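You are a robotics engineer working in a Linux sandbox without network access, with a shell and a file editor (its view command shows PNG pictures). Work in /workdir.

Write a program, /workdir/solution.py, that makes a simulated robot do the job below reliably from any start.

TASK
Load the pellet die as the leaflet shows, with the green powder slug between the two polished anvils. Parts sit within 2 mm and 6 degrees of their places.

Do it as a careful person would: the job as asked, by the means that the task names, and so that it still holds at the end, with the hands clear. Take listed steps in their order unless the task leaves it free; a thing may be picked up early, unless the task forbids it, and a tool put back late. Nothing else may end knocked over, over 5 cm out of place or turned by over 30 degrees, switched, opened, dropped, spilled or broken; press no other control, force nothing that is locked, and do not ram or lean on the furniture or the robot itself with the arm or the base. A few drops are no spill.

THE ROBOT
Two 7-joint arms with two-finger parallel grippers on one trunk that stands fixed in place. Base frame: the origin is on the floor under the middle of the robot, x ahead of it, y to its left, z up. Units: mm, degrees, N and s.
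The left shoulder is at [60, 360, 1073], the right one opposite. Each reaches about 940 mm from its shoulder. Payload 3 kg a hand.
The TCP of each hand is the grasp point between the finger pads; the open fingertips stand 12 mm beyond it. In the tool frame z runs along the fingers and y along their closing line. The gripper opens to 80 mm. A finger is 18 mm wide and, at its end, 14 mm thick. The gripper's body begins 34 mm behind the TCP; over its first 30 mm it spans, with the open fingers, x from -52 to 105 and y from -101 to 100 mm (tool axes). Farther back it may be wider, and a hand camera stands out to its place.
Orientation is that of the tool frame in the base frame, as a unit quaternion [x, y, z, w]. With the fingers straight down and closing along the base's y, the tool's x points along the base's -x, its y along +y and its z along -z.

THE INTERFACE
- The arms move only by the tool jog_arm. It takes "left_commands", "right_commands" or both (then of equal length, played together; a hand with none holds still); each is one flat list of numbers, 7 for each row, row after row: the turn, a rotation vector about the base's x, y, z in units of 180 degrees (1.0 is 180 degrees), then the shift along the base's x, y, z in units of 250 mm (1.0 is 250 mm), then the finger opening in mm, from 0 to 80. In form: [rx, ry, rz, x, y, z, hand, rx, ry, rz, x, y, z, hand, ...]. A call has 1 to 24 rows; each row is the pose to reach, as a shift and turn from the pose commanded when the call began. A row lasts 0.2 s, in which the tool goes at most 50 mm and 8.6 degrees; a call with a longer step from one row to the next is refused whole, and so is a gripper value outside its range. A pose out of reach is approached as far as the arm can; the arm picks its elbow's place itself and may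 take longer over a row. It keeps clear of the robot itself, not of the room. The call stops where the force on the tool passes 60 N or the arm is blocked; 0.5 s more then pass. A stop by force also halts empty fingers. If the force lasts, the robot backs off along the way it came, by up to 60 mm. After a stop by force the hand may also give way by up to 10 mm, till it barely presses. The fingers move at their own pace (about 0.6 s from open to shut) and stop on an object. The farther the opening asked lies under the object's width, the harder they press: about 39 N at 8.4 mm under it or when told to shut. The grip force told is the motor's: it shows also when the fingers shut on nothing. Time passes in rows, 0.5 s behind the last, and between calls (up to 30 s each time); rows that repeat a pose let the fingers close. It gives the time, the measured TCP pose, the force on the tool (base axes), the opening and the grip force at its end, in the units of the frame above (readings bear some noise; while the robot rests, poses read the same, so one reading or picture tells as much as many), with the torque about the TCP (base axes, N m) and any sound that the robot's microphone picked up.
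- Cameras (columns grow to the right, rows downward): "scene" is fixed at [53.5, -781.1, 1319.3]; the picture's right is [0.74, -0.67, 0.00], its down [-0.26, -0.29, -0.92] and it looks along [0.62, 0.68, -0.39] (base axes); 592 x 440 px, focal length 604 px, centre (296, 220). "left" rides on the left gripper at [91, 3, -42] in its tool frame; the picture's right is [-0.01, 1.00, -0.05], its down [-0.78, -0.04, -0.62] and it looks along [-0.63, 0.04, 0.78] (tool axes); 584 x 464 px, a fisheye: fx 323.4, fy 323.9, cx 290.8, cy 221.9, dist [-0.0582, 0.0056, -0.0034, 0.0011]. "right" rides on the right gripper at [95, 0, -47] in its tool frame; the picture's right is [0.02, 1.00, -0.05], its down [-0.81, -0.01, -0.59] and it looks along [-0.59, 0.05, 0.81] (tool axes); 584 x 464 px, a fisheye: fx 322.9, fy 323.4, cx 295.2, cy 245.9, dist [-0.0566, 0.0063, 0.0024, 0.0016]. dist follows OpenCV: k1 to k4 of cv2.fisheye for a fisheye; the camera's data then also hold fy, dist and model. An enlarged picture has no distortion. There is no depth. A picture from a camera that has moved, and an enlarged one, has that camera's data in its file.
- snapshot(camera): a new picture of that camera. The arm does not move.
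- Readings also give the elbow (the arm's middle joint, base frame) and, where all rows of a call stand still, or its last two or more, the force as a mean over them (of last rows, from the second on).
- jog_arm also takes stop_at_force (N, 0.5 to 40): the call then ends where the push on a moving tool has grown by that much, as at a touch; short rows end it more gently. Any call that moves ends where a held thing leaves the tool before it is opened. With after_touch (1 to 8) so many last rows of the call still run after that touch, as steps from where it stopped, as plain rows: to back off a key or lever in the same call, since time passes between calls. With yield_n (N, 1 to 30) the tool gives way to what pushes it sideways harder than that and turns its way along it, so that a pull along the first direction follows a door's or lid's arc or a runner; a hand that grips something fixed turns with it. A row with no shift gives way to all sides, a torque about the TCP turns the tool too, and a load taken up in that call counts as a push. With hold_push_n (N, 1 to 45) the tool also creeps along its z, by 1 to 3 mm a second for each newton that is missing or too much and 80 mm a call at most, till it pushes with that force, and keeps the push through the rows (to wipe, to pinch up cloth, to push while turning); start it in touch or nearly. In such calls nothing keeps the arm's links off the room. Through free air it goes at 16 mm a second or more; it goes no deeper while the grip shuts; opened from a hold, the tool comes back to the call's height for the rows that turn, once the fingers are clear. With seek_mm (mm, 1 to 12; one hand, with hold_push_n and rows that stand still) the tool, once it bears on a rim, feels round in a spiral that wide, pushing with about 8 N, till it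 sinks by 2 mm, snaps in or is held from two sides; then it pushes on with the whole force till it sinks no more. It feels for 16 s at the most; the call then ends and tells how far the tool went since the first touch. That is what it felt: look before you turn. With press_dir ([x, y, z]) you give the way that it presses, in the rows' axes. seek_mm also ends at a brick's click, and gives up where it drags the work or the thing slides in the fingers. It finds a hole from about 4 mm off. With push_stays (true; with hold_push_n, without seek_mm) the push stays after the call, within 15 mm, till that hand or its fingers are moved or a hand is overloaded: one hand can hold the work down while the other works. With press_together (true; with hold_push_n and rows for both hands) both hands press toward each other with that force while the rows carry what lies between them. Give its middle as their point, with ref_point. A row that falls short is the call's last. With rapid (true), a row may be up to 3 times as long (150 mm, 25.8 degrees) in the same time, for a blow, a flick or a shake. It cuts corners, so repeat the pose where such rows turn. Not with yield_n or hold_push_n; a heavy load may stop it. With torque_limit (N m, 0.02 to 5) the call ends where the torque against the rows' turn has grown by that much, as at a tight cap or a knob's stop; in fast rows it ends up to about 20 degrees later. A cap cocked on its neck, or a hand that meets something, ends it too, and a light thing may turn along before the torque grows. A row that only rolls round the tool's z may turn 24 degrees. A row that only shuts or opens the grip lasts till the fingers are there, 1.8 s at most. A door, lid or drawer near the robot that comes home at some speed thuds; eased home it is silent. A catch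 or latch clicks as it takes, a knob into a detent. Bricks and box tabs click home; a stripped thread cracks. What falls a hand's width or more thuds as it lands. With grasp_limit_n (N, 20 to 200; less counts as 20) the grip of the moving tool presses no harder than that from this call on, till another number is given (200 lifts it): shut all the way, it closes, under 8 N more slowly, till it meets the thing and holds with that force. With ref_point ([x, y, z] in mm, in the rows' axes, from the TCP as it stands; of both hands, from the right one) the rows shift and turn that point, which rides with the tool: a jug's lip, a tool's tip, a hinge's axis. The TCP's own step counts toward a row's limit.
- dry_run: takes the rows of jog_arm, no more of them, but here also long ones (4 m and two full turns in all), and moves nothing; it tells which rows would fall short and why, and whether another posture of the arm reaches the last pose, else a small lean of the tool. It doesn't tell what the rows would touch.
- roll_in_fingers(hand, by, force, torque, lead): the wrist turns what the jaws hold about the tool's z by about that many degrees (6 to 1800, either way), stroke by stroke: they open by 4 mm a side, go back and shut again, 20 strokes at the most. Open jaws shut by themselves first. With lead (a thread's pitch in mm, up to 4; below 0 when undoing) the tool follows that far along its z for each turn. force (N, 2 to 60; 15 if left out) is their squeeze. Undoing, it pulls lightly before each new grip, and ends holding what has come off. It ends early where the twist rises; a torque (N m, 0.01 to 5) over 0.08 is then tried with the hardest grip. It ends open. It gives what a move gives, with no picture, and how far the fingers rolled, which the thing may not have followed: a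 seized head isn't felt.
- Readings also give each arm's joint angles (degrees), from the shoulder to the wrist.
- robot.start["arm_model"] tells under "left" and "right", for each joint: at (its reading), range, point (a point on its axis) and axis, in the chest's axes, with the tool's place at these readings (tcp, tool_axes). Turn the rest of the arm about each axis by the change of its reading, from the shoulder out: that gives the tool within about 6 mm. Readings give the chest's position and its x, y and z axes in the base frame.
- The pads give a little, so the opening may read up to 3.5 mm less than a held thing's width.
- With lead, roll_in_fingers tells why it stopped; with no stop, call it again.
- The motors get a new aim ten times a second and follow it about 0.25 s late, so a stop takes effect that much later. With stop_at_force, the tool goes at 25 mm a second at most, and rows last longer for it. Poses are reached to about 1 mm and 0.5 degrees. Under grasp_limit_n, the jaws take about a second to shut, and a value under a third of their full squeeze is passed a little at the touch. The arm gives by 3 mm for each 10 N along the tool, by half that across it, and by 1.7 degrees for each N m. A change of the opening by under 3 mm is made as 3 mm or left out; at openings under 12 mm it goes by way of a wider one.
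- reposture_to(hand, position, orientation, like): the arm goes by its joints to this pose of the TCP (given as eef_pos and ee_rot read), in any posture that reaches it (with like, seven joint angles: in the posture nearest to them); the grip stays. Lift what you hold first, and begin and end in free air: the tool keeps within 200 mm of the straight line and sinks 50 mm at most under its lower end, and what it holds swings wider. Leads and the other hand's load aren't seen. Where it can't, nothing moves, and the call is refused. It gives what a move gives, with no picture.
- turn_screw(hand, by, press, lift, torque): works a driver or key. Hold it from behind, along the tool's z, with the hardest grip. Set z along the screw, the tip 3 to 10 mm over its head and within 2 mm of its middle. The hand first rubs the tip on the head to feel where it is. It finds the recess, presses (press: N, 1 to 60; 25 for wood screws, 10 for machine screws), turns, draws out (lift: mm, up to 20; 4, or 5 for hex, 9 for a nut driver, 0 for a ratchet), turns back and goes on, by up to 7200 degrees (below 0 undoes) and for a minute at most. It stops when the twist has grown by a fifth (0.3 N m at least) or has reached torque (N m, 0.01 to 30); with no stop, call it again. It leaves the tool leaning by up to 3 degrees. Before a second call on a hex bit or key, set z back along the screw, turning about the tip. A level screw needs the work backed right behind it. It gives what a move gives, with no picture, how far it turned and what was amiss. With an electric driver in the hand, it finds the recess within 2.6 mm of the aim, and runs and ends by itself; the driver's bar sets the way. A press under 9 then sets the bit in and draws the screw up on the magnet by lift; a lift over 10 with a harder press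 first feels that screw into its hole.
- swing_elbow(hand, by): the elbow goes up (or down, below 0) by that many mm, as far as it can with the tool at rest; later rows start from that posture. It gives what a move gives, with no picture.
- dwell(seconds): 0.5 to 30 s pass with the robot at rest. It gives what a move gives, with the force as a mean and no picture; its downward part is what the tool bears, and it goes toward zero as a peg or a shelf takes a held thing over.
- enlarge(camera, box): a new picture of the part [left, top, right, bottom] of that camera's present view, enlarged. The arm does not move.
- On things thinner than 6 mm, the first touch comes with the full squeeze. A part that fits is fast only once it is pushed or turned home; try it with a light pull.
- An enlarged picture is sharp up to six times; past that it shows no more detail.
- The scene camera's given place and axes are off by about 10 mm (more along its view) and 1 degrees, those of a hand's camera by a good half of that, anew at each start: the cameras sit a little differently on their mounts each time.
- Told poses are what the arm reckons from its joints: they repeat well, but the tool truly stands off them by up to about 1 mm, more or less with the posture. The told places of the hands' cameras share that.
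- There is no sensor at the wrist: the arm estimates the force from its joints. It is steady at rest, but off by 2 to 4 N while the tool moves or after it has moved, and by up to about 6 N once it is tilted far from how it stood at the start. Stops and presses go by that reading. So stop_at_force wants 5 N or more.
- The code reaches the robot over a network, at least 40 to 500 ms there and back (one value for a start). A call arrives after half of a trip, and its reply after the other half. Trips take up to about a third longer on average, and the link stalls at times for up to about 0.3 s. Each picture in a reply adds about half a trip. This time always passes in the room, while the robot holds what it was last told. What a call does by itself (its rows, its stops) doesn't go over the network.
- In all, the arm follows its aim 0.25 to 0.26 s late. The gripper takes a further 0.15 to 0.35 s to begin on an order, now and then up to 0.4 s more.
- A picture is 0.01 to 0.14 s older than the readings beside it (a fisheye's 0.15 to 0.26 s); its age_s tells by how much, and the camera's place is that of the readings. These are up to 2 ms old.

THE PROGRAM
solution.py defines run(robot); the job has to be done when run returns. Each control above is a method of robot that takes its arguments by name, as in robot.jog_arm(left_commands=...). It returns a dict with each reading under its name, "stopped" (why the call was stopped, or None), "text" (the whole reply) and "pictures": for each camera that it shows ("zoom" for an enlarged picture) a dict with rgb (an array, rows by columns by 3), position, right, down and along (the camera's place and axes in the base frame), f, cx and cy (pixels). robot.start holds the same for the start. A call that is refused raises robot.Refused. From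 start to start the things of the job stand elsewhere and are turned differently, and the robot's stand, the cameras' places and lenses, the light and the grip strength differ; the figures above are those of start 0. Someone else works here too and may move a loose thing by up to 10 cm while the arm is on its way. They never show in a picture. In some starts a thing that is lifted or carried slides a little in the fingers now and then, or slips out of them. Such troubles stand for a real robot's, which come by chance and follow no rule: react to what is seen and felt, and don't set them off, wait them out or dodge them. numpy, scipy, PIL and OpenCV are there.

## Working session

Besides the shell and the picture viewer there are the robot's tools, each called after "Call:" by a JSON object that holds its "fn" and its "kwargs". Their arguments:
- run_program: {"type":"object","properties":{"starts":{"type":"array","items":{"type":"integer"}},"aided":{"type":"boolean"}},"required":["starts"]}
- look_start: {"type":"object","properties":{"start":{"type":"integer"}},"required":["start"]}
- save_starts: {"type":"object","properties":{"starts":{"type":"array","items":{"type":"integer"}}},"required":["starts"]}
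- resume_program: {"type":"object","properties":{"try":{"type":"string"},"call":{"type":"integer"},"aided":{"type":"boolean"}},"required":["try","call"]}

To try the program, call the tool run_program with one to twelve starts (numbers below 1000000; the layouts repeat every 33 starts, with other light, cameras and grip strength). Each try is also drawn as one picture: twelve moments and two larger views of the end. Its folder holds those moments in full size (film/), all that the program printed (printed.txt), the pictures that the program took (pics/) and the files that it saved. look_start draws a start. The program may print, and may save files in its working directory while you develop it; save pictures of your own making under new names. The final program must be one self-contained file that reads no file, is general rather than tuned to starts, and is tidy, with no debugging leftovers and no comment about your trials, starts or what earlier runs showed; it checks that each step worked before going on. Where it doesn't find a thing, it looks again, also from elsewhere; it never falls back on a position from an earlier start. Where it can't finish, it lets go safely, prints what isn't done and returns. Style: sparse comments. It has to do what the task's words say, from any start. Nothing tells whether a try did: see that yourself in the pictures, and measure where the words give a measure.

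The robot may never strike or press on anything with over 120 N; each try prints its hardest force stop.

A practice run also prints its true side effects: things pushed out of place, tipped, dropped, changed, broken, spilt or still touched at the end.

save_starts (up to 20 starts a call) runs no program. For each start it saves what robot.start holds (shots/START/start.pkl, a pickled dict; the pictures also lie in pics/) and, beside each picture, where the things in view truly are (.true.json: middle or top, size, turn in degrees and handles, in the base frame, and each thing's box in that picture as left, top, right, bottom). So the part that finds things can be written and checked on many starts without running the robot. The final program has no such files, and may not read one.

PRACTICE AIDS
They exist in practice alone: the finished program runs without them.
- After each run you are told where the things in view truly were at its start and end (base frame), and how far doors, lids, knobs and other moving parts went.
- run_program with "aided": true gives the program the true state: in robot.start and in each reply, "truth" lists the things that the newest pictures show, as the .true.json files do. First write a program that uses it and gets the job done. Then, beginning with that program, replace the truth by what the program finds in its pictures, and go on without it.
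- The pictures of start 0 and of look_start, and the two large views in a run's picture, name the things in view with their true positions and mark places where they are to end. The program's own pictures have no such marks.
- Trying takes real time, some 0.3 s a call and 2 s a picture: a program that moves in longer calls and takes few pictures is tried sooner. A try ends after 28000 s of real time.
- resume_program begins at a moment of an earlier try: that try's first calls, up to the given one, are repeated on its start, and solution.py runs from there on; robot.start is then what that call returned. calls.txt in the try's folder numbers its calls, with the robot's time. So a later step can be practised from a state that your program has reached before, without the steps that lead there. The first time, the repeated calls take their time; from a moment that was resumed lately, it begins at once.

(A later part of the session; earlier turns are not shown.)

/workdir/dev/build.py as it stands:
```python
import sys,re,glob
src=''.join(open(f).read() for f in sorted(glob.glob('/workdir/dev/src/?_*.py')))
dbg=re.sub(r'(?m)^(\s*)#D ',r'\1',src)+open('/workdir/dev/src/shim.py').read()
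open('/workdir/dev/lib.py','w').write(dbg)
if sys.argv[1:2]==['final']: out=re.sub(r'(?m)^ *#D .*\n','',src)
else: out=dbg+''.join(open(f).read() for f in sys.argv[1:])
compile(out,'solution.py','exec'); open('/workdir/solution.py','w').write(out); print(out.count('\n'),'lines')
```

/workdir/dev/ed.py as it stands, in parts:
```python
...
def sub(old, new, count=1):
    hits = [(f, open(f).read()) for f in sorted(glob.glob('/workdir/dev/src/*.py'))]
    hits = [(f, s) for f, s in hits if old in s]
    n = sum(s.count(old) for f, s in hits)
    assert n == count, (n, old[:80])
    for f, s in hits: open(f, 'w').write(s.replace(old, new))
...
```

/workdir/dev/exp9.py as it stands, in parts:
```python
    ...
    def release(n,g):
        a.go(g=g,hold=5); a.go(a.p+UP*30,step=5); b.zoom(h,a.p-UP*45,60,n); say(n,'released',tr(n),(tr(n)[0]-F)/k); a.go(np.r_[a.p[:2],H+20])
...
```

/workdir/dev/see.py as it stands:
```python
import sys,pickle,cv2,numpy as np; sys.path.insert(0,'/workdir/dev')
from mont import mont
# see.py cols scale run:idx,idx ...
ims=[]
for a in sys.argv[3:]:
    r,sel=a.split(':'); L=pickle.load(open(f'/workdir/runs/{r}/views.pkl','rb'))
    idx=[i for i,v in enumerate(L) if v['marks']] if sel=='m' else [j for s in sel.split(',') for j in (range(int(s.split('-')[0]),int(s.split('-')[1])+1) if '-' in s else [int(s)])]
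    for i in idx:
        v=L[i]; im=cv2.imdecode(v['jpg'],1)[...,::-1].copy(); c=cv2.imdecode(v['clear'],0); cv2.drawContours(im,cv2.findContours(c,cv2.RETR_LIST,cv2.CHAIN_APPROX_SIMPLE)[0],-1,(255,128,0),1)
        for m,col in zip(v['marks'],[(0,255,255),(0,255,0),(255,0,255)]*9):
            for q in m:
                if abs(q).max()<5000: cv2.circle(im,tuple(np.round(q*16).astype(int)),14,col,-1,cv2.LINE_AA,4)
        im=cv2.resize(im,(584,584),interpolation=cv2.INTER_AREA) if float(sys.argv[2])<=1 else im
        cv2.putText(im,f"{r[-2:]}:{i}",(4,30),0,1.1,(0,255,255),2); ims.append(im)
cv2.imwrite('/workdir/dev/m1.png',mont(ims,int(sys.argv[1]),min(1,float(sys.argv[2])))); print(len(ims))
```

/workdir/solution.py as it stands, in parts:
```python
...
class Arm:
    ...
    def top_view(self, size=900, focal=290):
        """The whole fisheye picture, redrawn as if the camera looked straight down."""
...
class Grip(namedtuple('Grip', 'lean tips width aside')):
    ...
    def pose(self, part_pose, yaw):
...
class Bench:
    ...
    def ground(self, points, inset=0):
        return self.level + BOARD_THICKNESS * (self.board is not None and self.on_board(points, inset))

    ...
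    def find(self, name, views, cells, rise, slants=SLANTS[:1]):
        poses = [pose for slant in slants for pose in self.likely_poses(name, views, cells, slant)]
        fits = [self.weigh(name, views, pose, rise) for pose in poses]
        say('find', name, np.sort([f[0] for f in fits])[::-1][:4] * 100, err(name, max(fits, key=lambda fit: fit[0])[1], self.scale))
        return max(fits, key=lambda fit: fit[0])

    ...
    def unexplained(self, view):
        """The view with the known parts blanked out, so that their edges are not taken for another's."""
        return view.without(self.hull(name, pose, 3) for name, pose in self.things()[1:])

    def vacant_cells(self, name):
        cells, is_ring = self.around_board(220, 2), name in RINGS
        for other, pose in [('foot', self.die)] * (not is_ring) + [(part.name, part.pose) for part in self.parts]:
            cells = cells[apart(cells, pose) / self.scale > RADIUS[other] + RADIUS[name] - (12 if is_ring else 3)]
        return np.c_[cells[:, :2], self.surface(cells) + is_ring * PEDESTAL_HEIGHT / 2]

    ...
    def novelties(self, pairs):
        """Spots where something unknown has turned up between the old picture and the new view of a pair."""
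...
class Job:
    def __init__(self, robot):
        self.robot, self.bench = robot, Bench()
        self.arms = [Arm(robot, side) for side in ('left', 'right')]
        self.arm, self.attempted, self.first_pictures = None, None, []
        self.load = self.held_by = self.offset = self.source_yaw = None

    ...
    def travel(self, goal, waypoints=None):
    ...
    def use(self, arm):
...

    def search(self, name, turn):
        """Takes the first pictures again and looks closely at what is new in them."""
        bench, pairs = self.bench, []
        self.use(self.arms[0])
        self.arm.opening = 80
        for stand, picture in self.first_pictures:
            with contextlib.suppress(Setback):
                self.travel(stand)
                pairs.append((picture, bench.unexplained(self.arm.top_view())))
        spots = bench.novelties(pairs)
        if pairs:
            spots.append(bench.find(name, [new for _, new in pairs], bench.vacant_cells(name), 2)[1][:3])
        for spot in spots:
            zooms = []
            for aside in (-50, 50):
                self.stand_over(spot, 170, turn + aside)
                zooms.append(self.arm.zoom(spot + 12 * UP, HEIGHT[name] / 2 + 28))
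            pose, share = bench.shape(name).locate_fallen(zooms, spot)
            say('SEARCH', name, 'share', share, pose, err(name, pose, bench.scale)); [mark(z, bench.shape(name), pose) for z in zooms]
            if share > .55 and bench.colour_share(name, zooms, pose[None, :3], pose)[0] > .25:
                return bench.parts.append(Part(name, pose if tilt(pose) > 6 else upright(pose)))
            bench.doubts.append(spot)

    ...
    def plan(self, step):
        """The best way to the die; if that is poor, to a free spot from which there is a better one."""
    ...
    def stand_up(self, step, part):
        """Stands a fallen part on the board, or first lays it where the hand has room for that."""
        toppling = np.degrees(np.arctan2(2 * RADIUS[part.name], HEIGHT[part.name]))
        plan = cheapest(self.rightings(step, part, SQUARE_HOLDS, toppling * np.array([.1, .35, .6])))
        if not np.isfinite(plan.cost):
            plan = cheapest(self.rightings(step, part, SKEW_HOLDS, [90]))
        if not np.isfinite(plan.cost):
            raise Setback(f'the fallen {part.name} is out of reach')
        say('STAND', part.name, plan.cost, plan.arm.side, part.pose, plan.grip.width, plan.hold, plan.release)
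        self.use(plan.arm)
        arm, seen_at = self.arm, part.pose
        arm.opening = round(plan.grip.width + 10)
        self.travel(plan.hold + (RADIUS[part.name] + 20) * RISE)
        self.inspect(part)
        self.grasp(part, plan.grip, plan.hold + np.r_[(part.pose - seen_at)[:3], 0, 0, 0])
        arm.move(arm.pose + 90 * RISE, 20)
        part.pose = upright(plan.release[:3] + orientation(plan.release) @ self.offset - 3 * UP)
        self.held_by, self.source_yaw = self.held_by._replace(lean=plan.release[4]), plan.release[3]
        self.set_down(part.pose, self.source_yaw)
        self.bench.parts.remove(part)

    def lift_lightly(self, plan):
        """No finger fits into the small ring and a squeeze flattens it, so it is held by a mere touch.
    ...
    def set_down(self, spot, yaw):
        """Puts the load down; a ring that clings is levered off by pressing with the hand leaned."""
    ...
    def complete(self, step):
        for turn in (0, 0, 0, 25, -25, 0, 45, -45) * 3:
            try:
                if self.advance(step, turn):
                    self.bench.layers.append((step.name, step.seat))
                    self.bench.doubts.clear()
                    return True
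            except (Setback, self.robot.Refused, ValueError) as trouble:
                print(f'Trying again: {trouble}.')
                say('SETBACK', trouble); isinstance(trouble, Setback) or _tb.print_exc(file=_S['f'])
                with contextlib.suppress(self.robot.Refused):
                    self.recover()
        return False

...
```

```bash
cd /workdir && cat dev/src/a_head.py dev/src/c_arm.py; python3 dev/see.py 4 0.6 069_start248:59-66
```

```text
"""Loads the pellet die: large ring, anvil, barrel, slug, anvil, plunger, small ring.

A hand pose is [x, y, z, yaw, lean, roll]: yaw is the bearing of the camera's side and lean raises
that side. A part pose is the middle of its underside and its tilts about the base's x and y.
"""
import contextlib
import copy
import functools
import itertools
from collections import Counter, namedtuple

import cv2
import numpy as np
from scipy.optimize import least_squares
from scipy.spatial import KDTree
from scipy.spatial.transform import Rotation

UP = np.array([0., 0., 1.])
RISE = np.array([0., 0., 1., 0., 0., 0.])


def pin(radius, height, chamfer):
    return [(0, 0), (radius - chamfer, 0), (radius, chamfer), (radius, height - chamfer),
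            (radius - chamfer, height), (0, height)]


def ring(inner, outer):
    return [(inner + 1.4, 0), (outer - 1.5, 0), (outer, 1.45), (outer, 3.55),
            (outer - 1.5, 5), (inner + 1.4, 5), (inner, 3.6), (inner, 1.4)]


# Outlines as (radius, height) at nominal size; their common scale is measured.
PROFILES = {
    'foot': [(0, 0), (39, 0), (40, 1), (40, 19), (39, 20), (17, 20), (17, 25.4), (16.5, 26), (17, 26.5),
             (17, 30.5), (16.5, 31), (11.15, 31), (10.2, 30.1), (10.2, 26.9), (11.1, 26), (0, 26)],
    'small ring': ring(10.25, 17),
    'slug': pin(9.6, 12, .8),
    'barrel': [(17.5, 0), (24.6, 0), (25, .4), (25, 6), (24.6, 6.4), (25, 6.8), (25, 47.5), (24.5, 48),
               (11.4, 48), (10.25, 46.8), (10.25, 6), (17.5, 6)],
    'large ring': ring(17.25, 24),
    'plunger': pin(9.95, 50, 1.2),
    'anvil': pin(9.95, 16, .85),
}
RADIUS = {name: max(r for r, _ in profile) for name, profile in PROFILES.items()}
HEIGHT = {name: max(z for _, z in profile) for name, profile in PROFILES.items()}
COLOUR = {'small ring': 'red', 'slug': 'green', 'large ring': 'dark'}
RINGS = ('large ring', 'small ring')
RING_WALL = 6.75
WALL_OPENING = 3
# From this tilt on, one side of the large ring stands clear of its post.
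TIPPED = 4.5
FALLEN = 60

# Heights of the part's underside over the foot's: when looked at, at first touch, when let go and
# when seated. tips is the height of the fingertips over the part's underside.
Step = namedtuple('Step', 'name hover entry release seat tips')
STEPS = (
    Step('large ring', 58, 31, 28.8, 20, 1.6),
    Step('anvil', 56, 31, 26.3, 25.9, 7),
    Step('barrel', 92, 42, 24.4, 24.2, 28),
    Step('slug', 96, 72.2, 68.7, 41.4, 4.8),
    Step('anvil', 96, 72.2, 66, 53.2, 7.6),
    Step('plunger', 100, 72.2, 69, 68.7, 30),
    Step('small ring', 136, 118.7, 84, 72.3, .6),
)

BENCH_GUESS = 850
BOARD_SIZE = np.array([300., 150.])
BOARD_THICKNESS = 10
PEDESTAL_HEIGHT = 8
POST_HEIGHT = 12
LEAFLET_DEPTH = 193
LEAFLET_TOP = np.array([186., 0., 265.])

# Straight edges of one shut finger, in tool axes.
FINGER_EDGES = np.array([
    [(8.48, 9.54, 10.9), (8.92, 9.38, -5.5)], [(9.2, 8.06, -5.84), (-9.2, 8.06, -5.84)],
    [(8.82, 14.24, 9.19), (8.65, 14.42, -5.31)], [(8.78, 15.59, -5.63), (10.43, 25.41, -22.85)],
    [(-9.2, 8.06, -5.84), (-10.41, 17.18, -21.75)], [(7.03, -.09, 11.09), (6.32, 14.05, 11.69)],
    [(-8.72, 0, -5.36), (-8.92, 9.38, -5.5)], [(8.72, 0, -5.36), (8.92, 9.38, -5.5)]])
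# Boxes (low corner, high corner) in tool axes, mirrored in y.
FINGER_BOXES = np.array([
    [(-9, 0, 4), (9, 16, 12)], [(-9, 0, -6), (9, 19, 4)], [(-10.5, 0, -34), (10.5, 26.5, -6)]])
HAND_BOXES = np.array([
    [(-23, -104, -50), (23, 104, -34)], [(-27, -104, -64), (27, 104, -50)],
    [(-32, -104, -100), (32, 104, -64)], [(-53, -18, -87), (-23, 18, -43)],
    [(70, -24, -66), (112, 24, -23)], [(30, -14, -112), (95, 14, -50)],
    [(-46, -46, -160), (46, 46, -100)], [(0, -85, -145), (85, 85, -110)]], float)
# The wrist's boxes have their x toward the shoulder.
WRIST_BOXES = np.array([[(-52, -55, -265), (150, 55, -150)], [(35, -125, -265), (260, 125, -155)]], float)
WRIST_BACK, WRIST_ASIDE, ARM_LENGTH = 207, 88, 719
LEANS = (0, -8, 10, -15, 18, 25, 32)
ALL_LEANS = LEANS + (-20, 40, 47)


class Setback(Exception):
    """A step went wrong in a way that a new look and a new try may mend."""


def unit(vectors):
    return vectors / np.maximum(np.linalg.norm(vectors, axis=-1, keepdims=True), 1e-9)


def heading(degrees):
    angle = np.radians(degrees)
    return np.stack([np.cos(angle), np.sin(angle), 0 * angle], -1)


def bearing(vectors):
    return np.degrees(np.arctan2(vectors[..., 1], vectors[..., 0]))


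def apart(points, other):
    return np.linalg.norm(points[..., :2] - other[..., :2], axis=-1)


def wrapped(degrees, period=360):
    return (degrees + period / 2) % period - period / 2


def circle(radius, height, count):
    return radius * heading(np.arange(count) * 360 / count) + height * UP


def grid(spans, step):
    axes = [step * np.arange(-int(span / step), int(span / step) + 1) for span in spans]
    return np.stack(np.meshgrid(*axes, indexing='ij'), -1).reshape(-1, len(spans))


def corners(box):
    return np.array(list(itertools.product(*np.transpose(box))))


def orientation(poses):
    angles = np.asarray(poses)[..., 3:] * [1, -1, 1] + [0, 0, 180]
    turns = Rotation.from_euler('ZYX', angles.reshape(-1, 3), degrees=True)
    return turns.as_matrix().reshape(angles.shape + (3,))


def attitude(pose):
    return cv2.Rodrigues(np.radians([pose[3], pose[4], 0.]))[0]


def upright(position):
    return np.r_[position[:3], 0., 0.]


def pointing(position, axis):
    turn = unit(np.cross(UP, axis)) * np.degrees(np.arctan2(np.hypot(*axis[:2]), axis[2]))
    return np.r_[position[:3], turn[:2]]


def tilt(pose):
    return np.hypot(pose[3], pose[4])


def downhill(pose):
    return unit(np.array([pose[4], -pose[3], 0.]))


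class Arm:
    def __init__(self, robot, side):
        self.robot, self.side, self.readings = robot, side, dict(robot.start)
        self.mount, self.calibrated = np.zeros(6), False
        self.opening = round(self.width)
        self.pose = np.array([0, 0, 0, 180., 0, 0])
        self.pose = self.measured()
        self.lens = robot.start['pictures'].get(side) or robot.snapshot(camera=side)['pictures'][side]
        self.lens_pose = self.pose.copy()

        model = robot.start['arm_model'][side]
        self.shoulder = np.add(model['point'][0], robot.start['chest position'])
        outward = bearing(np.subtract(model['tcp'], model['point'][0]))
        twist = (bearing(np.array(model['tool_axes'][0])) - outward) % 360
        ends = twist + np.sign(model['axis'][6][2]) * (np.array(model['range'][6]) - model['at'][6])
        self.twists = np.arange(ends.min() + 12, ends.max() - 11, 8)
        self.rest = np.r_[self.shoulder + [300, 40 * np.sign(self.shoulder[1]), 130], 180, 0, 0]

    @property
    def width(self):
        return self.readings[self.side + '_grip_width']

    @property
    def squeeze(self):
        return self.readings[self.side + '_finger_force']

    @property
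    def joints(self):
        return self.readings[self.side + '_joint angles']

    def measured(self):
        angles = Rotation.from_quat(self.readings[self.side + '_ee_rot']).as_euler('ZYX', degrees=True)
        angles = self.pose[3:] + wrapped(angles * [1, -1, 1] - [0, 0, 180] - self.pose[3:])
        return np.r_[self.readings[self.side + '_eef_pos'], angles]

    def from_tool(self, points):
        pose = self.measured()
        return pose[:3] + np.asarray(points) @ orientation(pose).T

    def follow(self, poses, opening=None, **limits):
        """Plays the poses as rows and returns why they were stopped, if they were."""
        if opening is not None:
            self.opening = int(np.clip(round(opening), 0, 80))
        for start in range(0, len(poses), 24):
            part = np.array(poses[start:start + 24])
            turns = Rotation.from_matrix(orientation(part) @ orientation(self.pose).T).as_rotvec() / np.pi
            rows = np.c_[turns, (part[:, :3] - self.pose[:3]) / 250, np.full(len(part), self.opening)]
            reply = self.robot.jog_arm(**{self.side + '_commands': rows.ravel().tolist()}, **limits)
            self.readings.update(reply)
            self.pose = part[len(part) // 2]
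            reached, why = self.measured(), reply['stopped']
            if not why and 'out of reach' in reply['text'] and abs(reached - part[-1]).max() > 2:
                why = 'out of reach'
            self.pose = reached if why or 'seek_mm' in limits else part[-1]
            if why:
                #D say('STOP', why, reached, 'aim', part[-1], reply[self.side + '_ft_force'], self.width, self.squeeze, np.array(self.joints))
                return why
        return None

    def move(self, pose, speed=40, opening=None, rest=0, **limits):
        return self.follow([*path([self.pose, pose], speed)] + [pose] * rest, opening, **limits)

    def grip(self, opening, gently=False):
        self.follow([self.pose] * (6 if gently else 3), opening, grasp_limit_n=20 if gently else 200)

    def unwind(self):
        """Brings an elbow that has drifted aside back up; for use in free air only."""
        if abs(self.joints[2]) > 25:
            #D say('unwind', np.array(self.joints))
            like = [*self.robot.start[self.side + '_joint angles'][:3], self.joints[3], 0, *self.joints[5:]]
            turn = Rotation.from_matrix(orientation(self.pose)).as_quat()
            with contextlib.suppress(self.robot.Refused):
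                self.readings.update(self.robot.reposture_to(
                    hand=self.side, position=self.pose[:3].tolist(), orientation=turn.tolist(), like=like))
                self.pose = self.measured()
            #D say('unwound', np.array(self.joints))

    def settle(self, pose, speed=15):
        """Goes to a pose in free air and takes out what the arm is off by."""
        for _ in range(3):
            if self.move(pose, speed, rest=1):
                continue
            miss = self.measured() - pose
            off = abs(miss) > .7
            if not off.any():
                return
            #D say('settle miss', miss)
            if abs(miss).max() > 12:
                break
            self.pose = pose + off * np.r_[np.round(miss[:3]), miss[3:]]
        if abs(self.measured() - pose).max() > 1.5:
            self.pose = self.measured()
            raise Setback('the hand did not get to its place')

    def camera(self, poses):
        """Where the camera's eye and axes would be at these poses."""
        eye, axes = mounted(self.lens, self.mount)
        turn = orientation(poses) @ orientation(self.lens_pose).T
        return poses[..., :3] + turn @ (eye - self.lens_pose[:3]), turn @ axes

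    def enlarge(self, point, radius):
        eye, axes = self.camera(self.measured())
        rows, columns = self.lens['rgb'].shape[:2]
        half = min(self.lens['f'] * np.arctan(radius / np.linalg.norm(point - eye)), rows / 2 - 1)
        x, y = np.clip(fisheye(self.lens, (point - eye) @ axes), half, [columns - half, rows - half])
        reply = self.robot.enlarge(camera=self.side, box=[int(v) for v in (x - half, y - half, x + half, y + half)])
        self.readings.update(reply)
        picture = reply['pictures']['zoom']
        centre = np.array([picture['cx'], picture['cy']]) - .5
        return View(picture['rgb'], *mounted(picture, self.mount), picture['f'], centre), picture

    def hide_hand(self, view):
        for box, side in itertools.product(FINGER_BOXES, (-1, 1)):
            view.hide(self.from_tool((corners(box) + [0, self.width / 2, 0]) * [1, side, 1]))
        view.hide(self.from_tool(corners([(-32, -104, -36), (18, 104, -34)])))
        #D record(self, view)
        return view

    def zoom(self, point, radius):
        return self.hide_hand(self.enlarge(point[:3], radius)[0])

    def top_view(self, size=900, focal=290):
        """The whole fisheye picture, redrawn as if the camera looked straight down."""
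        reply = self.robot.snapshot(camera=self.side)
        self.readings.update(reply)
        picture = reply['pictures'][self.side]
        eye, axes = mounted(picture, self.mount)
        down = np.diag([1., -1., -1.])
        rays = np.dstack([*np.meshgrid(*[np.arange(size) - size / 2] * 2), np.full((size, size), focal)])
        rays = np.float32(rays) @ np.float32(down @ axes)
        pixels = np.float32(fisheye(picture, rays)) - .5
        view = View(View.sample(picture['rgb'], pixels), eye, down, focal, np.full(2, size / 2))
        inside = (pixels > 3).all(2) & (pixels < np.array(picture['rgb'].shape[1::-1]) - 4).all(2)
        view.clear &= inside & (unit(rays)[..., 2] > .6)
        view.stand = self.pose
        return self.hide_hand(view)

    def finger_edges(self):
        starts, spans = FINGER_EDGES[:, :1], FINGER_EDGES[:, 1:] - FINGER_EDGES[:, :1]
        points = (starts + np.linspace(.12, .88, 12)[:, None] * spans).reshape(-1, 3) + [0, self.width / 2, 0]
        tangents = np.repeat(unit(spans[:, 0]), 12, 0)
        points, tangents = (np.r_[half, half * [1, -1, 1]] for half in (points, tangents))
        return self.from_tool(points), tangents @ orientation(self.measured()).T

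    def calibrate(self):
        """Finds how the camera really sits on the hand from pictures of the fingers."""
        self.mount = np.zeros(6)
        self.grip(24)
        view, _ = self.enlarge(self.from_tool([0, 0, -6]), 70)
        points, tangents = self.finger_edges()
        for spans, step, blur in (((20, 20, 27), 1.5, 3), ((2, 2, 5), .4, 1.5)):
            shifts = self.mount[:3] + grid(spans, step)
            self.mount[:3] = shifts[view.match(points[::2], tangents[::2], -shifts @ view.axes.T, blur)[0].argmax()]
        shots = [(*self.enlarge(self.from_tool([0, 0, -5]), 38), points, tangents)]
        self.grip(80)
        shots += [(*self.enlarge(self.from_tool([3, y, -4]), 22), *self.finger_edges()) for y in (-51, 51)]

        def errors(mount):
            gaps = []
            for (view, picture, points, _), (_, found, edge, normals) in zip(shots, snaps):
                view.eye, view.axes = mounted(picture, mount)
                gaps.append(((view.project(points[found]) - edge) * normals).sum(1))
            return np.r_[np.concatenate(gaps), mount[3:]]
        for reach in (14, 8, 4, 2.5, 2.5):
            snaps = [view.snap(points, tangents, reach) for view, _, points, tangents in shots]
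            self.mount = least_squares(errors, self.mount, loss='cauchy', f_scale=reach / 4).x
            close = abs(errors(self.mount)) < 1
        self.calibrated = close.sum() > .45 * sum(snap[0].sum() for snap in snaps)
        #D say('mount', self.side, self.mount, close.sum() / sum(snap[0].sum() for snap in snaps))

    def spare_reach(self, poses):
        """How much farther the arm could stretch; negative where a pose is out of reach."""
        along = orientation(poses)[..., 2]
        span = poses[..., :3] - WRIST_BACK * along - self.shoulder
        axial = (span * along).sum(-1)
        radial = np.linalg.norm(span - axial[..., None] * along, axis=-1)
        twist = poses[..., 3] - bearing(poses[..., :3] - self.shoulder)
        turnable = (twist > self.twists[0] - 6) & (twist < self.twists[-1] + 6)
        return np.where(turnable, ARM_LENGTH - np.hypot(axial, radial - WRIST_ASIDE), -1)

    def clearance(self, poses, opening, obstacles):
        """At each pose, the least gap between the hand and the obstacles (x, y, z, radius)."""
        turns = orientation(poses)
        along = turns[..., 2]
        sideways = unit(np.cross(along, self.shoulder - poses[:, :3]))
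        wrist = np.stack([np.cross(sideways, along), sideways, along], -1)
        offsets = (obstacles[:, :3] - poses[:, None, :3]).astype(np.float32)
        gaps = np.inf
        for axes, boxes in ((turns, np.r_[FINGER_BOXES + [0, opening / 2, 0], HAND_BOXES]), (wrist, WRIST_BOXES)):
            x, y, z = np.ascontiguousarray(np.moveaxis(offsets @ axes.astype(np.float32), -1, 0))
            for low, high in boxes.astype(np.float32):
                outside = sum((v - np.clip(v, a, b)) ** 2 for v, a, b in zip((x, abs(y), z), low, high))
                gaps = np.minimum(gaps, outside)
        return (np.sqrt(gaps) - obstacles[:, 3]).min(1, initial=99)


def path(waypoints, speed):
    """Poses along the waypoints, at most speed (mm) and 8 degrees apart."""
    poses = []
    for start, end in zip(waypoints, waypoints[1:]):
        count = np.ceil(max(np.linalg.norm(end[:3] - start[:3]) / speed, np.linalg.norm(end[3:] - start[3:]) / 8))
        poses.extend(np.linspace(start, end, int(count) + 1)[1:])
    return np.array(poses or waypoints[-1:])


class Grip(namedtuple('Grip', 'lean tips width aside')):
    """A way to hold a part: the fingers' lowest corner is `tips` over its underside, `aside` of its axis."""

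    def pose(self, part_pose, yaw):
        yaw = np.asarray(yaw, float)
        cos, sin = np.cos(np.radians(self.lean)), np.sin(np.radians(self.lean))
        pad = np.clip(-self.lean / (8 if self.tips > 3 else 3), -5, 5)
        held = part_pose[:3] + (self.aside * heading(yaw - 90) + 2.5 * UP) @ attitude(part_pose).T
        tcp = held - (pad * cos + 9 * sin) * heading(yaw) + (self.tips - 2.5 + 12 * cos + 8.5 * abs(sin)) * UP
        return np.concatenate([tcp, np.stack([yaw, 0 * yaw + self.lean, 0 * yaw], -1)], -1)


8
```

View /workdir/dev/m1.png

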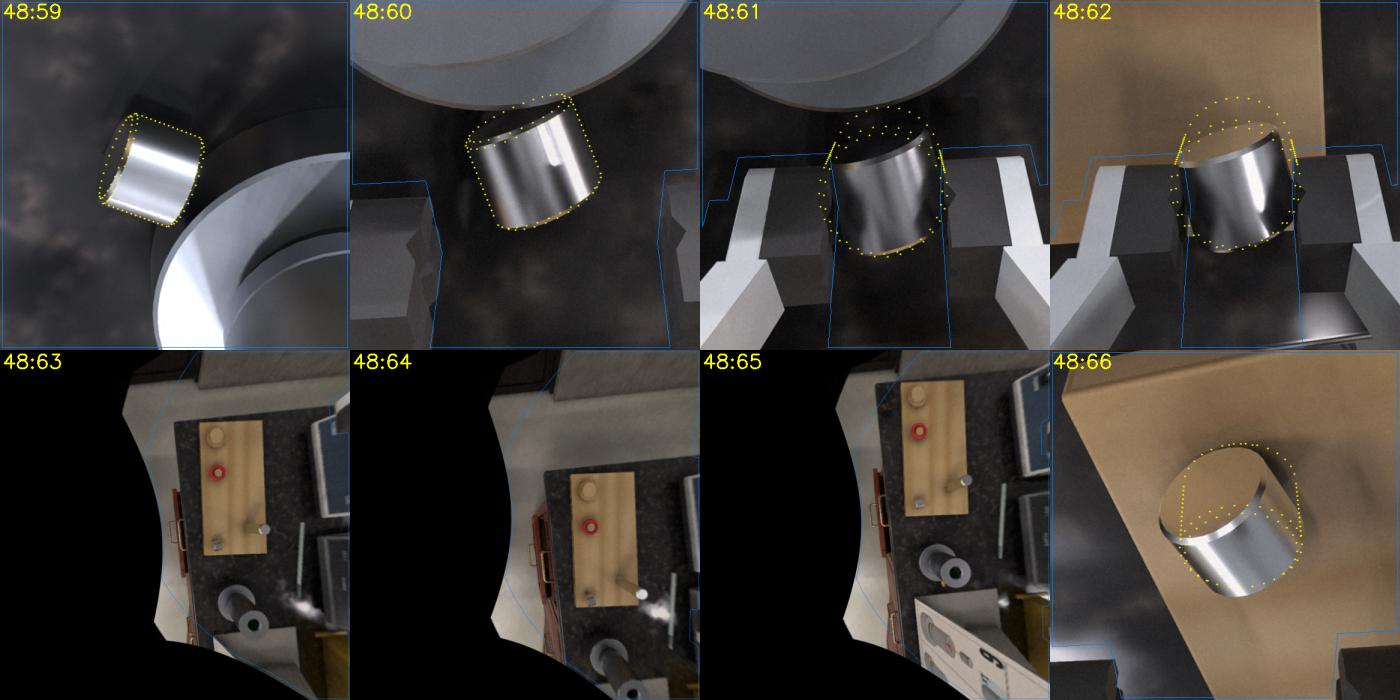

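```bash
cd /workdir && cp -r dev/src dev/src_bak_069 && cd dev && cat ed.py && python3 - <<'E'
from ed import *
sub('''    def search(self, name, turn):
        """Takes the first pictures again and looks closely at what is new in them."""
        bench, pairs = self.bench, []
        self.use(self.arms[0])
        self.arm.opening = 80
        for stand, picture in self.first_pictures:
            with contextlib.suppress(Setback):
                self.travel(stand)
                pairs.append((picture, bench.unexplained(self.arm.top_view())))
        spots = bench.novelties(pairs)
        if pairs:
            spots.append(bench.find(name, [new for _, new in pairs], bench.vacant_cells(name), 2)[1][:3])
        for spot in spots:
''','''    def leads(self, name):
        """Where a lost part may be: where it was last laid, or where the first pictures have changed."""
        bench, pairs = self.bench, []
        while self.laid_at:
            yield self.laid_at.pop()
        self.use(self.arms[0])
        self.arm.opening = 80
        for stand, picture in self.first_pictures:
            with contextlib.suppress(Setback):
                self.travel(stand)
                pairs.append((picture, bench.unexplained(self.arm.top_view())))
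        yield from bench.novelties(pairs)
        if pairs:
            yield bench.find(name, [new for _, new in pairs], bench.vacant_cells(name), 2)[1][:3]

    def search(self, name, turn):
        """Looks closely at each lead, from two sides."""
        bench = self.bench
        for spot in self.leads(name):
''')
sub('''        self.arm, self.attempted, self.first_pictures = None, None, []
''','''        self.arm, self.attempted, self.first_pictures, self.laid_at = None, None, [], []
''')
sub('''        self.set_down(part.pose, self.source_yaw)
        self.bench.parts.remove(part)
''','''        self.set_down(part.pose, self.source_yaw)
        self.bench.parts.remove(part)
        self.laid_at = [np.r_[(part.pose[:2] + plan.release[:2]) / 2, self.bench.ground(part.pose)]]
''')
sub('''                    self.bench.doubts.clear()
''','''                    self.bench.doubts, self.laid_at = [], []
''')
E
cd .. && python3 dev/build.py && grep -n "laid_at" solution.py
```

```text
import glob
def sub(old, new, count=1):
    hits = [(f, open(f).read()) for f in sorted(glob.glob('/workdir/dev/src/*.py'))]
    hits = [(f, s) for f, s in hits if old in s]
    n = sum(s.count(old) for f, s in hits)
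    assert n == count, (n, old[:80])
    for f, s in hits: open(f, 'w').write(s.replace(old, new))
def between(start, end, new):
    """replace from start (inclusive) up to end (exclusive)"""
    hits = [(f, open(f).read()) for f in sorted(glob.glob('/workdir/dev/src/*.py'))]
    hits = [(f, s) for f, s in hits if start in s]
    assert len(hits) == 1 and hits[0][1].count(start) == 1, (len(hits), start)
    f, s = hits[0]; i = s.index(start); j = s.index(end, i + 1)
    open(f, 'w').write(s[:i] + new + s[j:])
1726 lines
969:        self.arm, self.attempted, self.first_pictures, self.laid_at = None, None, [], []
1127:        while self.laid_at:
1128:            yield self.laid_at.pop()
1383:        self.laid_at = [np.r_[(part.pose[:2] + plan.release[:2]) / 2, self.bench.ground(part.pose)]]
1656:                    self.bench.doubts, self.laid_at = [], []
```

Call:
{"fn": "run_program", "kwargs": {"starts": [248], "aided": true}}

```text
start 248: the program ran to its end; ended at 421 s after 297 calls; force stops 0; side effects: none; picture: runs/070_start248/film.png
truly, at the start (base frame, mm): die foot middle [686.0, -102.0, 859.0], turned -163.0 degrees; large seal ring middle [641.0, 268.0, 864.0], turned 173.0 degrees; polished anvil middle [641.0, 142.0, 862.0], turned 119.0 degrees; die barrel middle [724.0, 246.0, 878.0], turned 11.0 degrees; green powder slug middle [635.0, 46.0, 860.0], turned 114.0 degrees; polished anvil middle [700.0, 122.0, 862.0], turned -120.0 degrees; long plunger middle [713.0, 68.0, 879.0], turned 157.0 degrees; small seal ring middle [642.0, 188.0, 864.0], turned 13.0 degrees; die parts board middle [682.0, 159.0, 855.0], turned -88.0 degrees; die leaflet middle [753.0, -378.0, 976.0], turned -84.0 degrees
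truly, at the end (base frame, mm): die foot middle [687.0, -102.0, 859.0], turned -162.0 degrees; large seal ring middle [685.0, -94.0, 866.0], turned -161.0 degrees; die barrel middle [684.0, -94.0, 893.0], turned 9.0 degrees; long plunger middle [684.0, -94.0, 939.0], turned 153.0 degrees; small seal ring middle [685.0, -93.0, 920.0], turned 4.0 degrees
truly, parts that move: balance tare button slides from 0 (shut) to 3 (open) mm: -0 at the start, -0 to -0 on the way, -0 at the end; balance power switch turns from -7 (shut) to 7 (open) degrees: -7 at the start, -7 to -7 on the way, -7 at the end; hot plate stirrer heat dial turns from 0 (shut) to 240 (open) degrees: 63.4 at the start, 63.4 to 63.4 on the way, 63.4 at the end; hot plate stirrer power switch turns from -7 (shut) to 7 (open) degrees: -7 at the start, -7 to -7 on the way, -7 at the end; balance pan slides from -1 (shut) to 6 (open) mm: 0.1 at the start, 0.1 to 0.1 on the way, 0.1 at the end; hot plate stirrer speed dial turns from 0 (shut) to 240 (open) degrees: 92.3 at the start, 92.3 to 92.3 on the way, 92.3 at the end; main bench first top drawer slides from 0 (shut) to 370 (open) mm: 0 at the start, 0 to 0 on the way, 0 at the end
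Trying again: the large ring slipped out of the fingers.
Trying again: the large ring lies otherwise than it seemed.
Trying again: the barrel slipped out of the fingers.
The die is loaded.
```

```bash
cd /workdir && ls -t dev | head -40; cat dev/src/shim.py; cat dev/build.py; cat dev/replay.py
```

```text
lib.py
src_bak_069
m1.png
replay.py
x_cradle.py
col3.py
col.npy
col2.py
col.py
src_bak_058
x_hook.py
x_fall.py
f1.txt
f2.txt
parts_t.py
up_t3.py
up_t.py
e5.py
up_t2.py
e4.py
e3.py
e2.py
fall_t.py
e1.py
src_bak_053
t12.py
x_drop.py
x_cyc.py
x_part.py
t11.py
x_wedge.py
t10.py
x_soft.py
x_tip.py
lifts.py
sum.py
ed.py
x_post.py
plan_t.py
src_v1


import pickle as _pk, time as _tm, traceback as _tb
np.set_printoptions(precision=1, suppress=True, linewidth=200)
_S = dict(f=None, job=None, truth=[], views=[], n=0, seen={})
_NM = {'foot': 'die foot', 'barrel': 'die barrel', 'anvil': 'polished anvil', 'slug': 'green powder slug', 'plunger': 'long plunger', 'large ring': 'large seal ring', 'small ring': 'small seal ring'}
def _fmt(x):
    if isinstance(x, (float, np.floating)): return '%.3f' % x if abs(x) < 2 else '%.2f' % x if abs(x) < 100 else '%.1f' % x
    if isinstance(x, (list, tuple)): return '[' + ' '.join(map(_fmt, x)) + ']'
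    if isinstance(x, np.ndarray): return '[' + ' '.join('%.1f' % v for v in x.ravel()) + ']'
    return str(x)[:70]
def say(*x):
    j = _S['job']; t = max(a.readings['time_s'] for a in j.arms) if j else 0
    print('%.0f #%d' % (t, len(_S['views']) - 1), *map(_fmt, x), file=_S['f'], flush=True)
def record(arm, view):
    _S['truth'] = arm.readings.get('truth', [])
    for t in _S['truth']: _S['seen'][t['name']] = t
    view.rec = dict(jpg=cv2.imencode('.png', view.rgb)[1], clear=cv2.imencode('.png', view.clear)[1], eye=view.eye, axes=view.axes, focal=view.focal, centre=view.centre, truth=_S['truth'], pose=arm.measured(), side=arm.side, marks=[], n=len(_S['job'].bench.layers), k=_S['job'].bench.scale, fits=[])
    _S['views'].append(view.rec)
def mark(view, shape, pose):
    if hasattr(view, 'rec'):
        p = shape.outline(view, pose, 2)[0]; view.rec['marks'].append(view.project(p @ attitude(pose).T + pose[:3])); view.rec['fits'].append((shape.layers, shape.first, pose))
def err(name, pose, k):
    T = [t for t in _S['truth'] if t['name'] == _NM[name]] or [t for v in _S['views'][-3:] for t in v['truth'] if t['name'] == _NM[name]]
    if not T: return ''
    c = pose[:3] + attitude(pose) @ UP * HEIGHT[name] * k / 2
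    def cen(t): return np.array(t['centre']) + (8.6 * k * heading(t['yaw'] - 90) if name == 'foot' else 0)
    t = min(T, key=lambda t: np.linalg.norm(cen(t) - c)); return 'ERR' + _fmt(c - cen(t)) + (' tilt %d' % t['tilt'] if t['tilt'] else '') + (' yaw %d' % t['yaw'] if name in RINGS else '')
def _t(n): t = _S['seen'].get(n); return t and [t['centre'], t['yaw'], t['size'][:2], t['tilt']]
def board_truth(): return _t('die parts board')
def leaflet_truth(): return _t('die leaflet')
def k_truth(): t = _S['seen'].get('die foot'); return t and t['size'][0] / 80
class _Tape:
    def __init__(self, robot):
        self._r, self._f, self.start, self.Refused = robot, open('tape.pkl', 'wb'), robot.start, robot.Refused; _pk.dump(dict(robot.start), self._f)
    def __getattr__(self, name):
        def call(**kw):
            try: reply = getattr(self._r, name)(**kw)
            except self.Refused as e: _pk.dump((name, kw, str(e)), self._f); raise
            _pk.dump((name, kw, dict(reply)), self._f); self._f.flush(); return reply
        return call
def _rss(): import resource; return resource.getrusage(resource.RUSAGE_SELF).ru_maxrss // 1024
def debug_run(robot):
    _S['f'] = open('out.txt', 'w'); robot = _Tape(robot)
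    try:
        _S['job'] = Job(robot); (globals().get('experiment') or Job.run)(_S['job'])
    except Exception:
        _tb.print_exc(file=_S['f']); _S['f'].flush(); print(_tb.format_exc()[-400:])
    finally:
        say('cpu', _tm.process_time(), 'MB', _rss()); _pk.dump(_S['views'], open('views.pkl', 'wb'))
import sys,re,glob
src=''.join(open(f).read() for f in sorted(glob.glob('/workdir/dev/src/?_*.py')))
dbg=re.sub(r'(?m)^(\s*)#D ',r'\1',src)+open('/workdir/dev/src/shim.py').read()
open('/workdir/dev/lib.py','w').write(dbg)
if sys.argv[1:2]==['final']: out=re.sub(r'(?m)^ *#D .*\n','',src)
else: out=dbg+''.join(open(f).read() for f in sys.argv[1:])
compile(out,'solution.py','exec'); open('/workdir/solution.py','w').write(out); print(out.count('\n'),'lines')
"""replay.py RUN [mem]: plays a recorded try through the final build and compares the calls."""
import sys,re,glob,pickle,numpy as np,resource,time
src=re.sub(r'(?m)^ *#D .*\n','',''.join(open(f).read() for f in sorted(glob.glob('/workdir/dev/src/?_*.py'))))
G={'__name__':'sol'}; exec(compile(src,'sol','exec'),G)
class Done(BaseException): pass
class R:
    class Refused(Exception): pass
    def __init__(s,run): s.f=open(f'/workdir/runs/{run}/tape.pkl','rb'); s.start=pickle.load(s.f); s.n=0; s.worst=0; s.peak=0
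    def __getattr__(s,name):
        def call(**kw):
            n,k,reply=pickle.load(s.f); s.n+=1
            m=resource.getrusage(0).ru_maxrss//1024
            if n!=name or set(k)!=set(kw): raise Done(f'call {s.n}: {name} instead of {n}')
            for a in k:
                if 'commands' in a: s.worst=max(s.worst,abs((np.array(k[a][-7:])-kw[a][-7:])*[180,180,180,250,250,250,1]).max())
            if isinstance(reply,str): raise s.Refused(reply)
            reply.pop('truth',None); return reply
        return call
r=R(sys.argv[1])
try: G['run'](r)
except Done as e: print('DIVERGED',e)
print(sys.argv[1],'calls',r.n,'worst',round(r.worst,3),'MB',resource.getrusage(0).ru_maxrss//1024,'cpu',round(time.process_time(),1))
```

```bash
cd /workdir && cat dev/x_fall.py; grep -n "" runs/069_start248/calls.txt | awk 'NR>=215 && NR<=275' | cut -c1-150; grep -n -e "STAND" -e "SETBACK" runs/069_start248/out.txt | head
```

```text
def experiment(job):
    rng = np.random.default_rng(int(abs(job.arms[0].pose[0]) * 10)); b = job.bench
    todo = {3: 82, 4: 80, 5: 35}; SQ = SQUARE_HOLDS[:]; first = set(); insert, stand_up = job.insert, job.stand_up
    def report(step): say('X', step.name, [(np.array(t['centre']) - b.die[:3], t['tilt'], bool(b.on_board(np.array(t['centre'])))) for t in job.look_at(job.beside_die()).rec['truth'] if t['name'] == _NM[step.name]])
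    def stand(step, part):
        SQUARE_HOLDS[:] = SQ if step in first else []; first.add(step); SK = SKEW_HOLDS[:]
        lo = rng.choice([0, 30, 60]); SKEW_HOLDS[:] = [h for h in SK if abs(h[1]) >= lo]; say('X skew', lo)
        try: stand_up(step, part)
        finally: SKEW_HOLDS[:] = SK
        report(step)
    def drop(step, plan):
        spin = todo.pop(STEPS.index(step), None)
        if spin is None: return insert(step, plan)
        arm = job.arm; d = unit((b.board - b.die[:3]) * [1, 1, 0])
        goal = job.aim(b.die[:3] + d * rng.uniform(75, 135) + rng.normal(0, 6, 3) * [1, 1, 0] - 12 * heading(0) * [1, 1, 0] + 90 * UP, plan.pick_yaw); job.travel(goal)
        C = np.array([goal * [1, 1, 1, 0, 0, 0] + [0, 0, z, y, s, 0] for z in range(-60, 40, 10) for y in bearing(goal[:3] - arm.shoulder) + arm.twists for s in (spin, -spin)])
        ok = (arm.spare_reach(C) > 15) & (arm.spare_reach(C + 80 * RISE) > 15) & (arm.clearance(C, 40, b.obstacles(job.load)) > 12) & ~b.grounded(C - 12 * RISE, 40)
        job.travel(C[ok.argmax()]); say('X dropping', arm.pose, np.array(arm.joints))
        arm.grip(plan.grip.width + 14); job.load = None; b.parts.remove(plan.part); arm.move(arm.pose + 70 * RISE); report(step)
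        raise Setback('emulated slip')
    job.insert, job.stand_up = drop, stand
    job.run()
215:215 286.2 s jog_arm
216:216 286.3 s snapshot
217:217 287.9 s jog_arm
218:218 288.9 s jog_arm
219:219 289.0 s snapshot
220:220 290.9 s jog_arm
221:221 292.0 s jog_arm
222:222 292.1 s snapshot
223:223 295.9 s jog_arm
224:224 296.9 s jog_arm
225:225 296.9 s enlarge
226:226 300.0 s jog_arm
227:227 300.9 s jog_arm
228:228 301.0 s enlarge
229:229 309.6 s jog_arm
230:230 310.6 s jog_arm
231:231 312.4 s jog_arm
232:232 312.5 s enlarge
233:233 312.8 s enlarge
234:234 314.6 s jog_arm
235:235 314.6 s enlarge
236:236 314.7 s enlarge
237:237 320.2 s jog_arm
238:238 321.2 s jog_arm
239:239 321.3 s enlarge
240:240 322.3 s jog_arm
241:241 324.1 s jog_arm
242:242 325.5 s jog_arm
243:243 327.1 s jog_arm
244:244 327.1 s enlarge
245:245 328.9 s jog_arm
246:246 333.1 s jog_arm
247:247 334.0 s jog_arm
248:248 335.0 s jog_arm
249:249 336.0 s jog_arm
250:250 336.1 s enlarge
251:251 339.4 s jog_arm
252:252 341.4 s jog_arm
253:253 342.8 s jog_arm
254:254 348.2 s jog_arm
255:255 349.9 s jog_arm
256:256 350.9 s jog_arm
257:257 351.9 s jog_arm
258:258 352.9 s jog_arm
259:259 353.0 s snapshot
260:260 354.5 s jog_arm
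261:261 355.5 s jog_arm
262:262 356.5 s jog_arm
263:263 356.6 s snapshot
264:264 358.6 s jog_arm
265:265 359.6 s jog_arm
266:266 360.6 s jog_arm
267:267 360.6 s snapshot
268:268 363.5 s jog_arm
269:269 364.5 s jog_arm
270:270 364.8 s enlarge
271:271 366.2 s jog_arm
272:272 368.9 s jog_arm
273:273 369.8 s jog_arm
274:274 370.8 s jog_arm
275:275 371.8 s jog_arm
163:245 #45 SETBACK the anvil slipped out of the fingers
203:301 #59 STAND anvil 11.46 right [680.1 -50.6 854.2 -87.0 -32.9] 22.18 [674.5 -34.0 861.0 270.7 40.0 0.0] [634.4 29.1 871.9 361.6 37.0 0.0]
234:364 #66 SETBACK the anvil is not where it was seen
291:454 #86 SETBACK the anvil was not found
339:534 #106 SETBACK the anvil was not found
391:621 #126 SETBACK the anvil was not found
440:702 #146 SETBACK the anvil was not found
507:794 #166 STAND anvil 4.15 left [632.9 29.1 864.5 -23.2 87.1] 20.11 [633.3 29.2 871.9 15.0 47.0 0.0] [633.9 107.0 874.5 129.5 -25.0 0.0]
```

```bash
cd /workdir && python3 dev/build.py dev/x_fall.py && ls -d runs/05[4-9]* runs/060*
```

```text
1748 lines
runs/054_start36
runs/054_start42
runs/055_start2
runs/055_start4
runs/055_start9
runs/056_start1
runs/056_start3
runs/056_start6
runs/057_start1
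runs/058_start1
runs/059_start1
runs/060_start104
runs/060_start109
runs/060_start112
runs/060_start113
runs/060_start119
runs/060_start120
runs/060_start121
runs/060_start122
runs/060_start124
runs/060_start128
runs/060_start130
runs/060_start131
```

Call:
{"fn": "run_program", "kwargs": {"starts": [248,122], "aided": true}}

```text
start 248: the program ran to its end; ended at 2614 s after 1954 calls; force stops 0; side effects: die ram on the floor; picture: runs/071_start248/film.png
truly, at the start (base frame, mm): die foot middle [686.0, -102.0, 859.0], turned -163.0 degrees; large seal ring middle [641.0, 268.0, 864.0], turned 173.0 degrees; polished anvil middle [641.0, 142.0, 862.0], turned 119.0 degrees; die barrel middle [724.0, 246.0, 878.0], turned 11.0 degrees; green powder slug middle [635.0, 46.0, 860.0], turned 114.0 degrees; polished anvil middle [700.0, 122.0, 862.0], turned -120.0 degrees; long plunger middle [713.0, 68.0, 879.0], turned 157.0 degrees; small seal ring middle [642.0, 188.0, 864.0], turned 13.0 degrees; die parts board middle [682.0, 159.0, 855.0], turned -88.0 degrees; die leaflet middle [753.0, -378.0, 976.0], turned -84.0 degrees
truly, at the end (base frame, mm): 
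truly, parts that move: balance tare button slides from 0 (shut) to 3 (open) mm: -0 at the start, -0 to -0 on the way, -0 at the end; balance power switch turns from -7 (shut) to 7 (open) degrees: -7 at the start, -7 to -7 on the way, -7 at the end; hot plate stirrer heat dial turns from 0 (shut) to 240 (open) degrees: 63.4 at the start, 63.4 to 63.4 on the way, 63.4 at the end; hot plate stirrer power switch turns from -7 (shut) to 7 (open) degrees: -7 at the start, -7 to -7 on the way, -7 at the end; balance pan slides from -1 (shut) to 6 (open) mm: 0.1 at the start, 0.1 to 0.1 on the way, 0.1 at the end; hot plate stirrer speed dial turns from 0 (shut) to 240 (open) degrees: 92.3 at the start, 92.3 to 92.3 on the way, 92.3 at the end; main bench first top drawer slides from 0 (shut) to 370 (open) mm: 0 at the start, 0 to 0 on the way, 0 at the end
Trying again: emulated slip.
Trying again: emulated slip.
Trying again: the anvil is not where it was seen.
Trying again: emulated slip.
Trying again: the plunger was not found.
Trying again: the plunger was not found.
Trying again: the plunger was not found.
Trying again: the plunger was not found.
Trying again: the plunger was not found.
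Trying again: the plunger was not found.
Trying again: the plunger was not found.
Trying again: the plunger was not found.
Trying again: the plunger was not found.
Trying again: the plunger was not found.
Trying again: the plunger was not found.
Trying again: the plunger was not found.
Trying again: the plunger was not found.
Trying again: the plunger was not found.
Trying again: the plunger was not found.
Trying again: the plunger was not found.
Trying again: the plunger was not found.
Trying again: the plunger was not found.
Trying again: the plunger was not found.
Trying again: the plunger was not found.
Trying again: the plunger was not found.
Trying again: the plunger was not found.
Trying again: the plunger was not found.
Not put in: plunger, small ring.

start 122: the program ran to its end; ended at 904 s after 591 calls; force stops 0; side effects: none; picture: runs/071_start122/film.png
truly, at the start (base frame, mm): die foot middle [767.0, -126.0, 858.0], turned 119.0 degrees; large seal ring middle [734.0, 231.0, 863.0], turned -8.0 degrees; polished anvil middle [813.0, 91.0, 860.0], turned 119.0 degrees; die barrel middle [796.0, 225.0, 877.0], turned 26.0 degrees; green powder slug middle [743.0, 55.0, 858.0], turned 148.0 degrees; polished anvil middle [779.0, 17.0, 860.0], turned -59.0 degrees; long plunger middle [844.0, 33.0, 878.0], turned -164.0 degrees; small seal ring middle [748.0, 147.0, 863.0], turned 173.0 degrees; die parts board middle [793.0, 122.0, 853.0], turned -81.0 degrees; die leaflet middle [833.0, -402.0, 975.0], turned -89.0 degrees; balance power switch middle [1014.0, 249.0, 891.0], turned to -7.0 degrees (shut -7.0, open 7.0); balance tare button middle [1018.0, 113.0, 892.0], slid to -0.0 (shut 0.0, open 3.0)
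truly, at the end (base frame, mm): die foot middle [767.0, -125.0, 858.0], turned 119.0 degrees; large seal ring middle [775.0, -120.0, 865.0], turned -143.0 degrees; die barrel middle [775.0, -121.0, 892.0], turned 25.0 degrees; long plunger middle [775.0, -121.0, 939.0], turned 102.0 degrees; small seal ring middle [775.0, -121.0, 919.0], turned 165.0 degrees
truly, parts that move: balance power switch turns from -7 (shut) to 7 (open) degrees: -7 at the start, -7 to -7 on the way, -7 at the end; balance tare button slides from 0 (shut) to 3 (open) mm: -0 at the start, -0 to -0 on the way, -0 at the end; hot plate stirrer heat dial turns from 0 (shut) to 240 (open) degrees: 128.4 at the start, 128.4 to 128.4 on the way, 128.4 at the end; hot plate stirrer power switch turns from -7 (shut) to 7 (open) degrees: -7 at the start, -7 to -7 on the way, -7 at the end; balance pan slides from -1 (shut) to 6 (open) mm: 0 at the start, 0 to 0 on the way, 0 at the end; hot plate stirrer speed dial turns from 0 (shut) to 240 (open) degrees: 38.7 at the start, 38.7 to 38.7 on the way, 38.7 at the end; main bench first top drawer slides from 0 (shut) to 370 (open) mm: 0 at the start, 0 to 0 on the way, 0 at the end
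Trying again: the hand was stopped on its way.
Trying again: the hand was stopped on its way.
Trying again: the plunger slipped out of the fingers.
Trying again: the plunger is not where it was seen.
Trying again: the small ring slipped out of the fingers.
Trying again: the small ring slipped out of the fingers.
The die is loaded.
```

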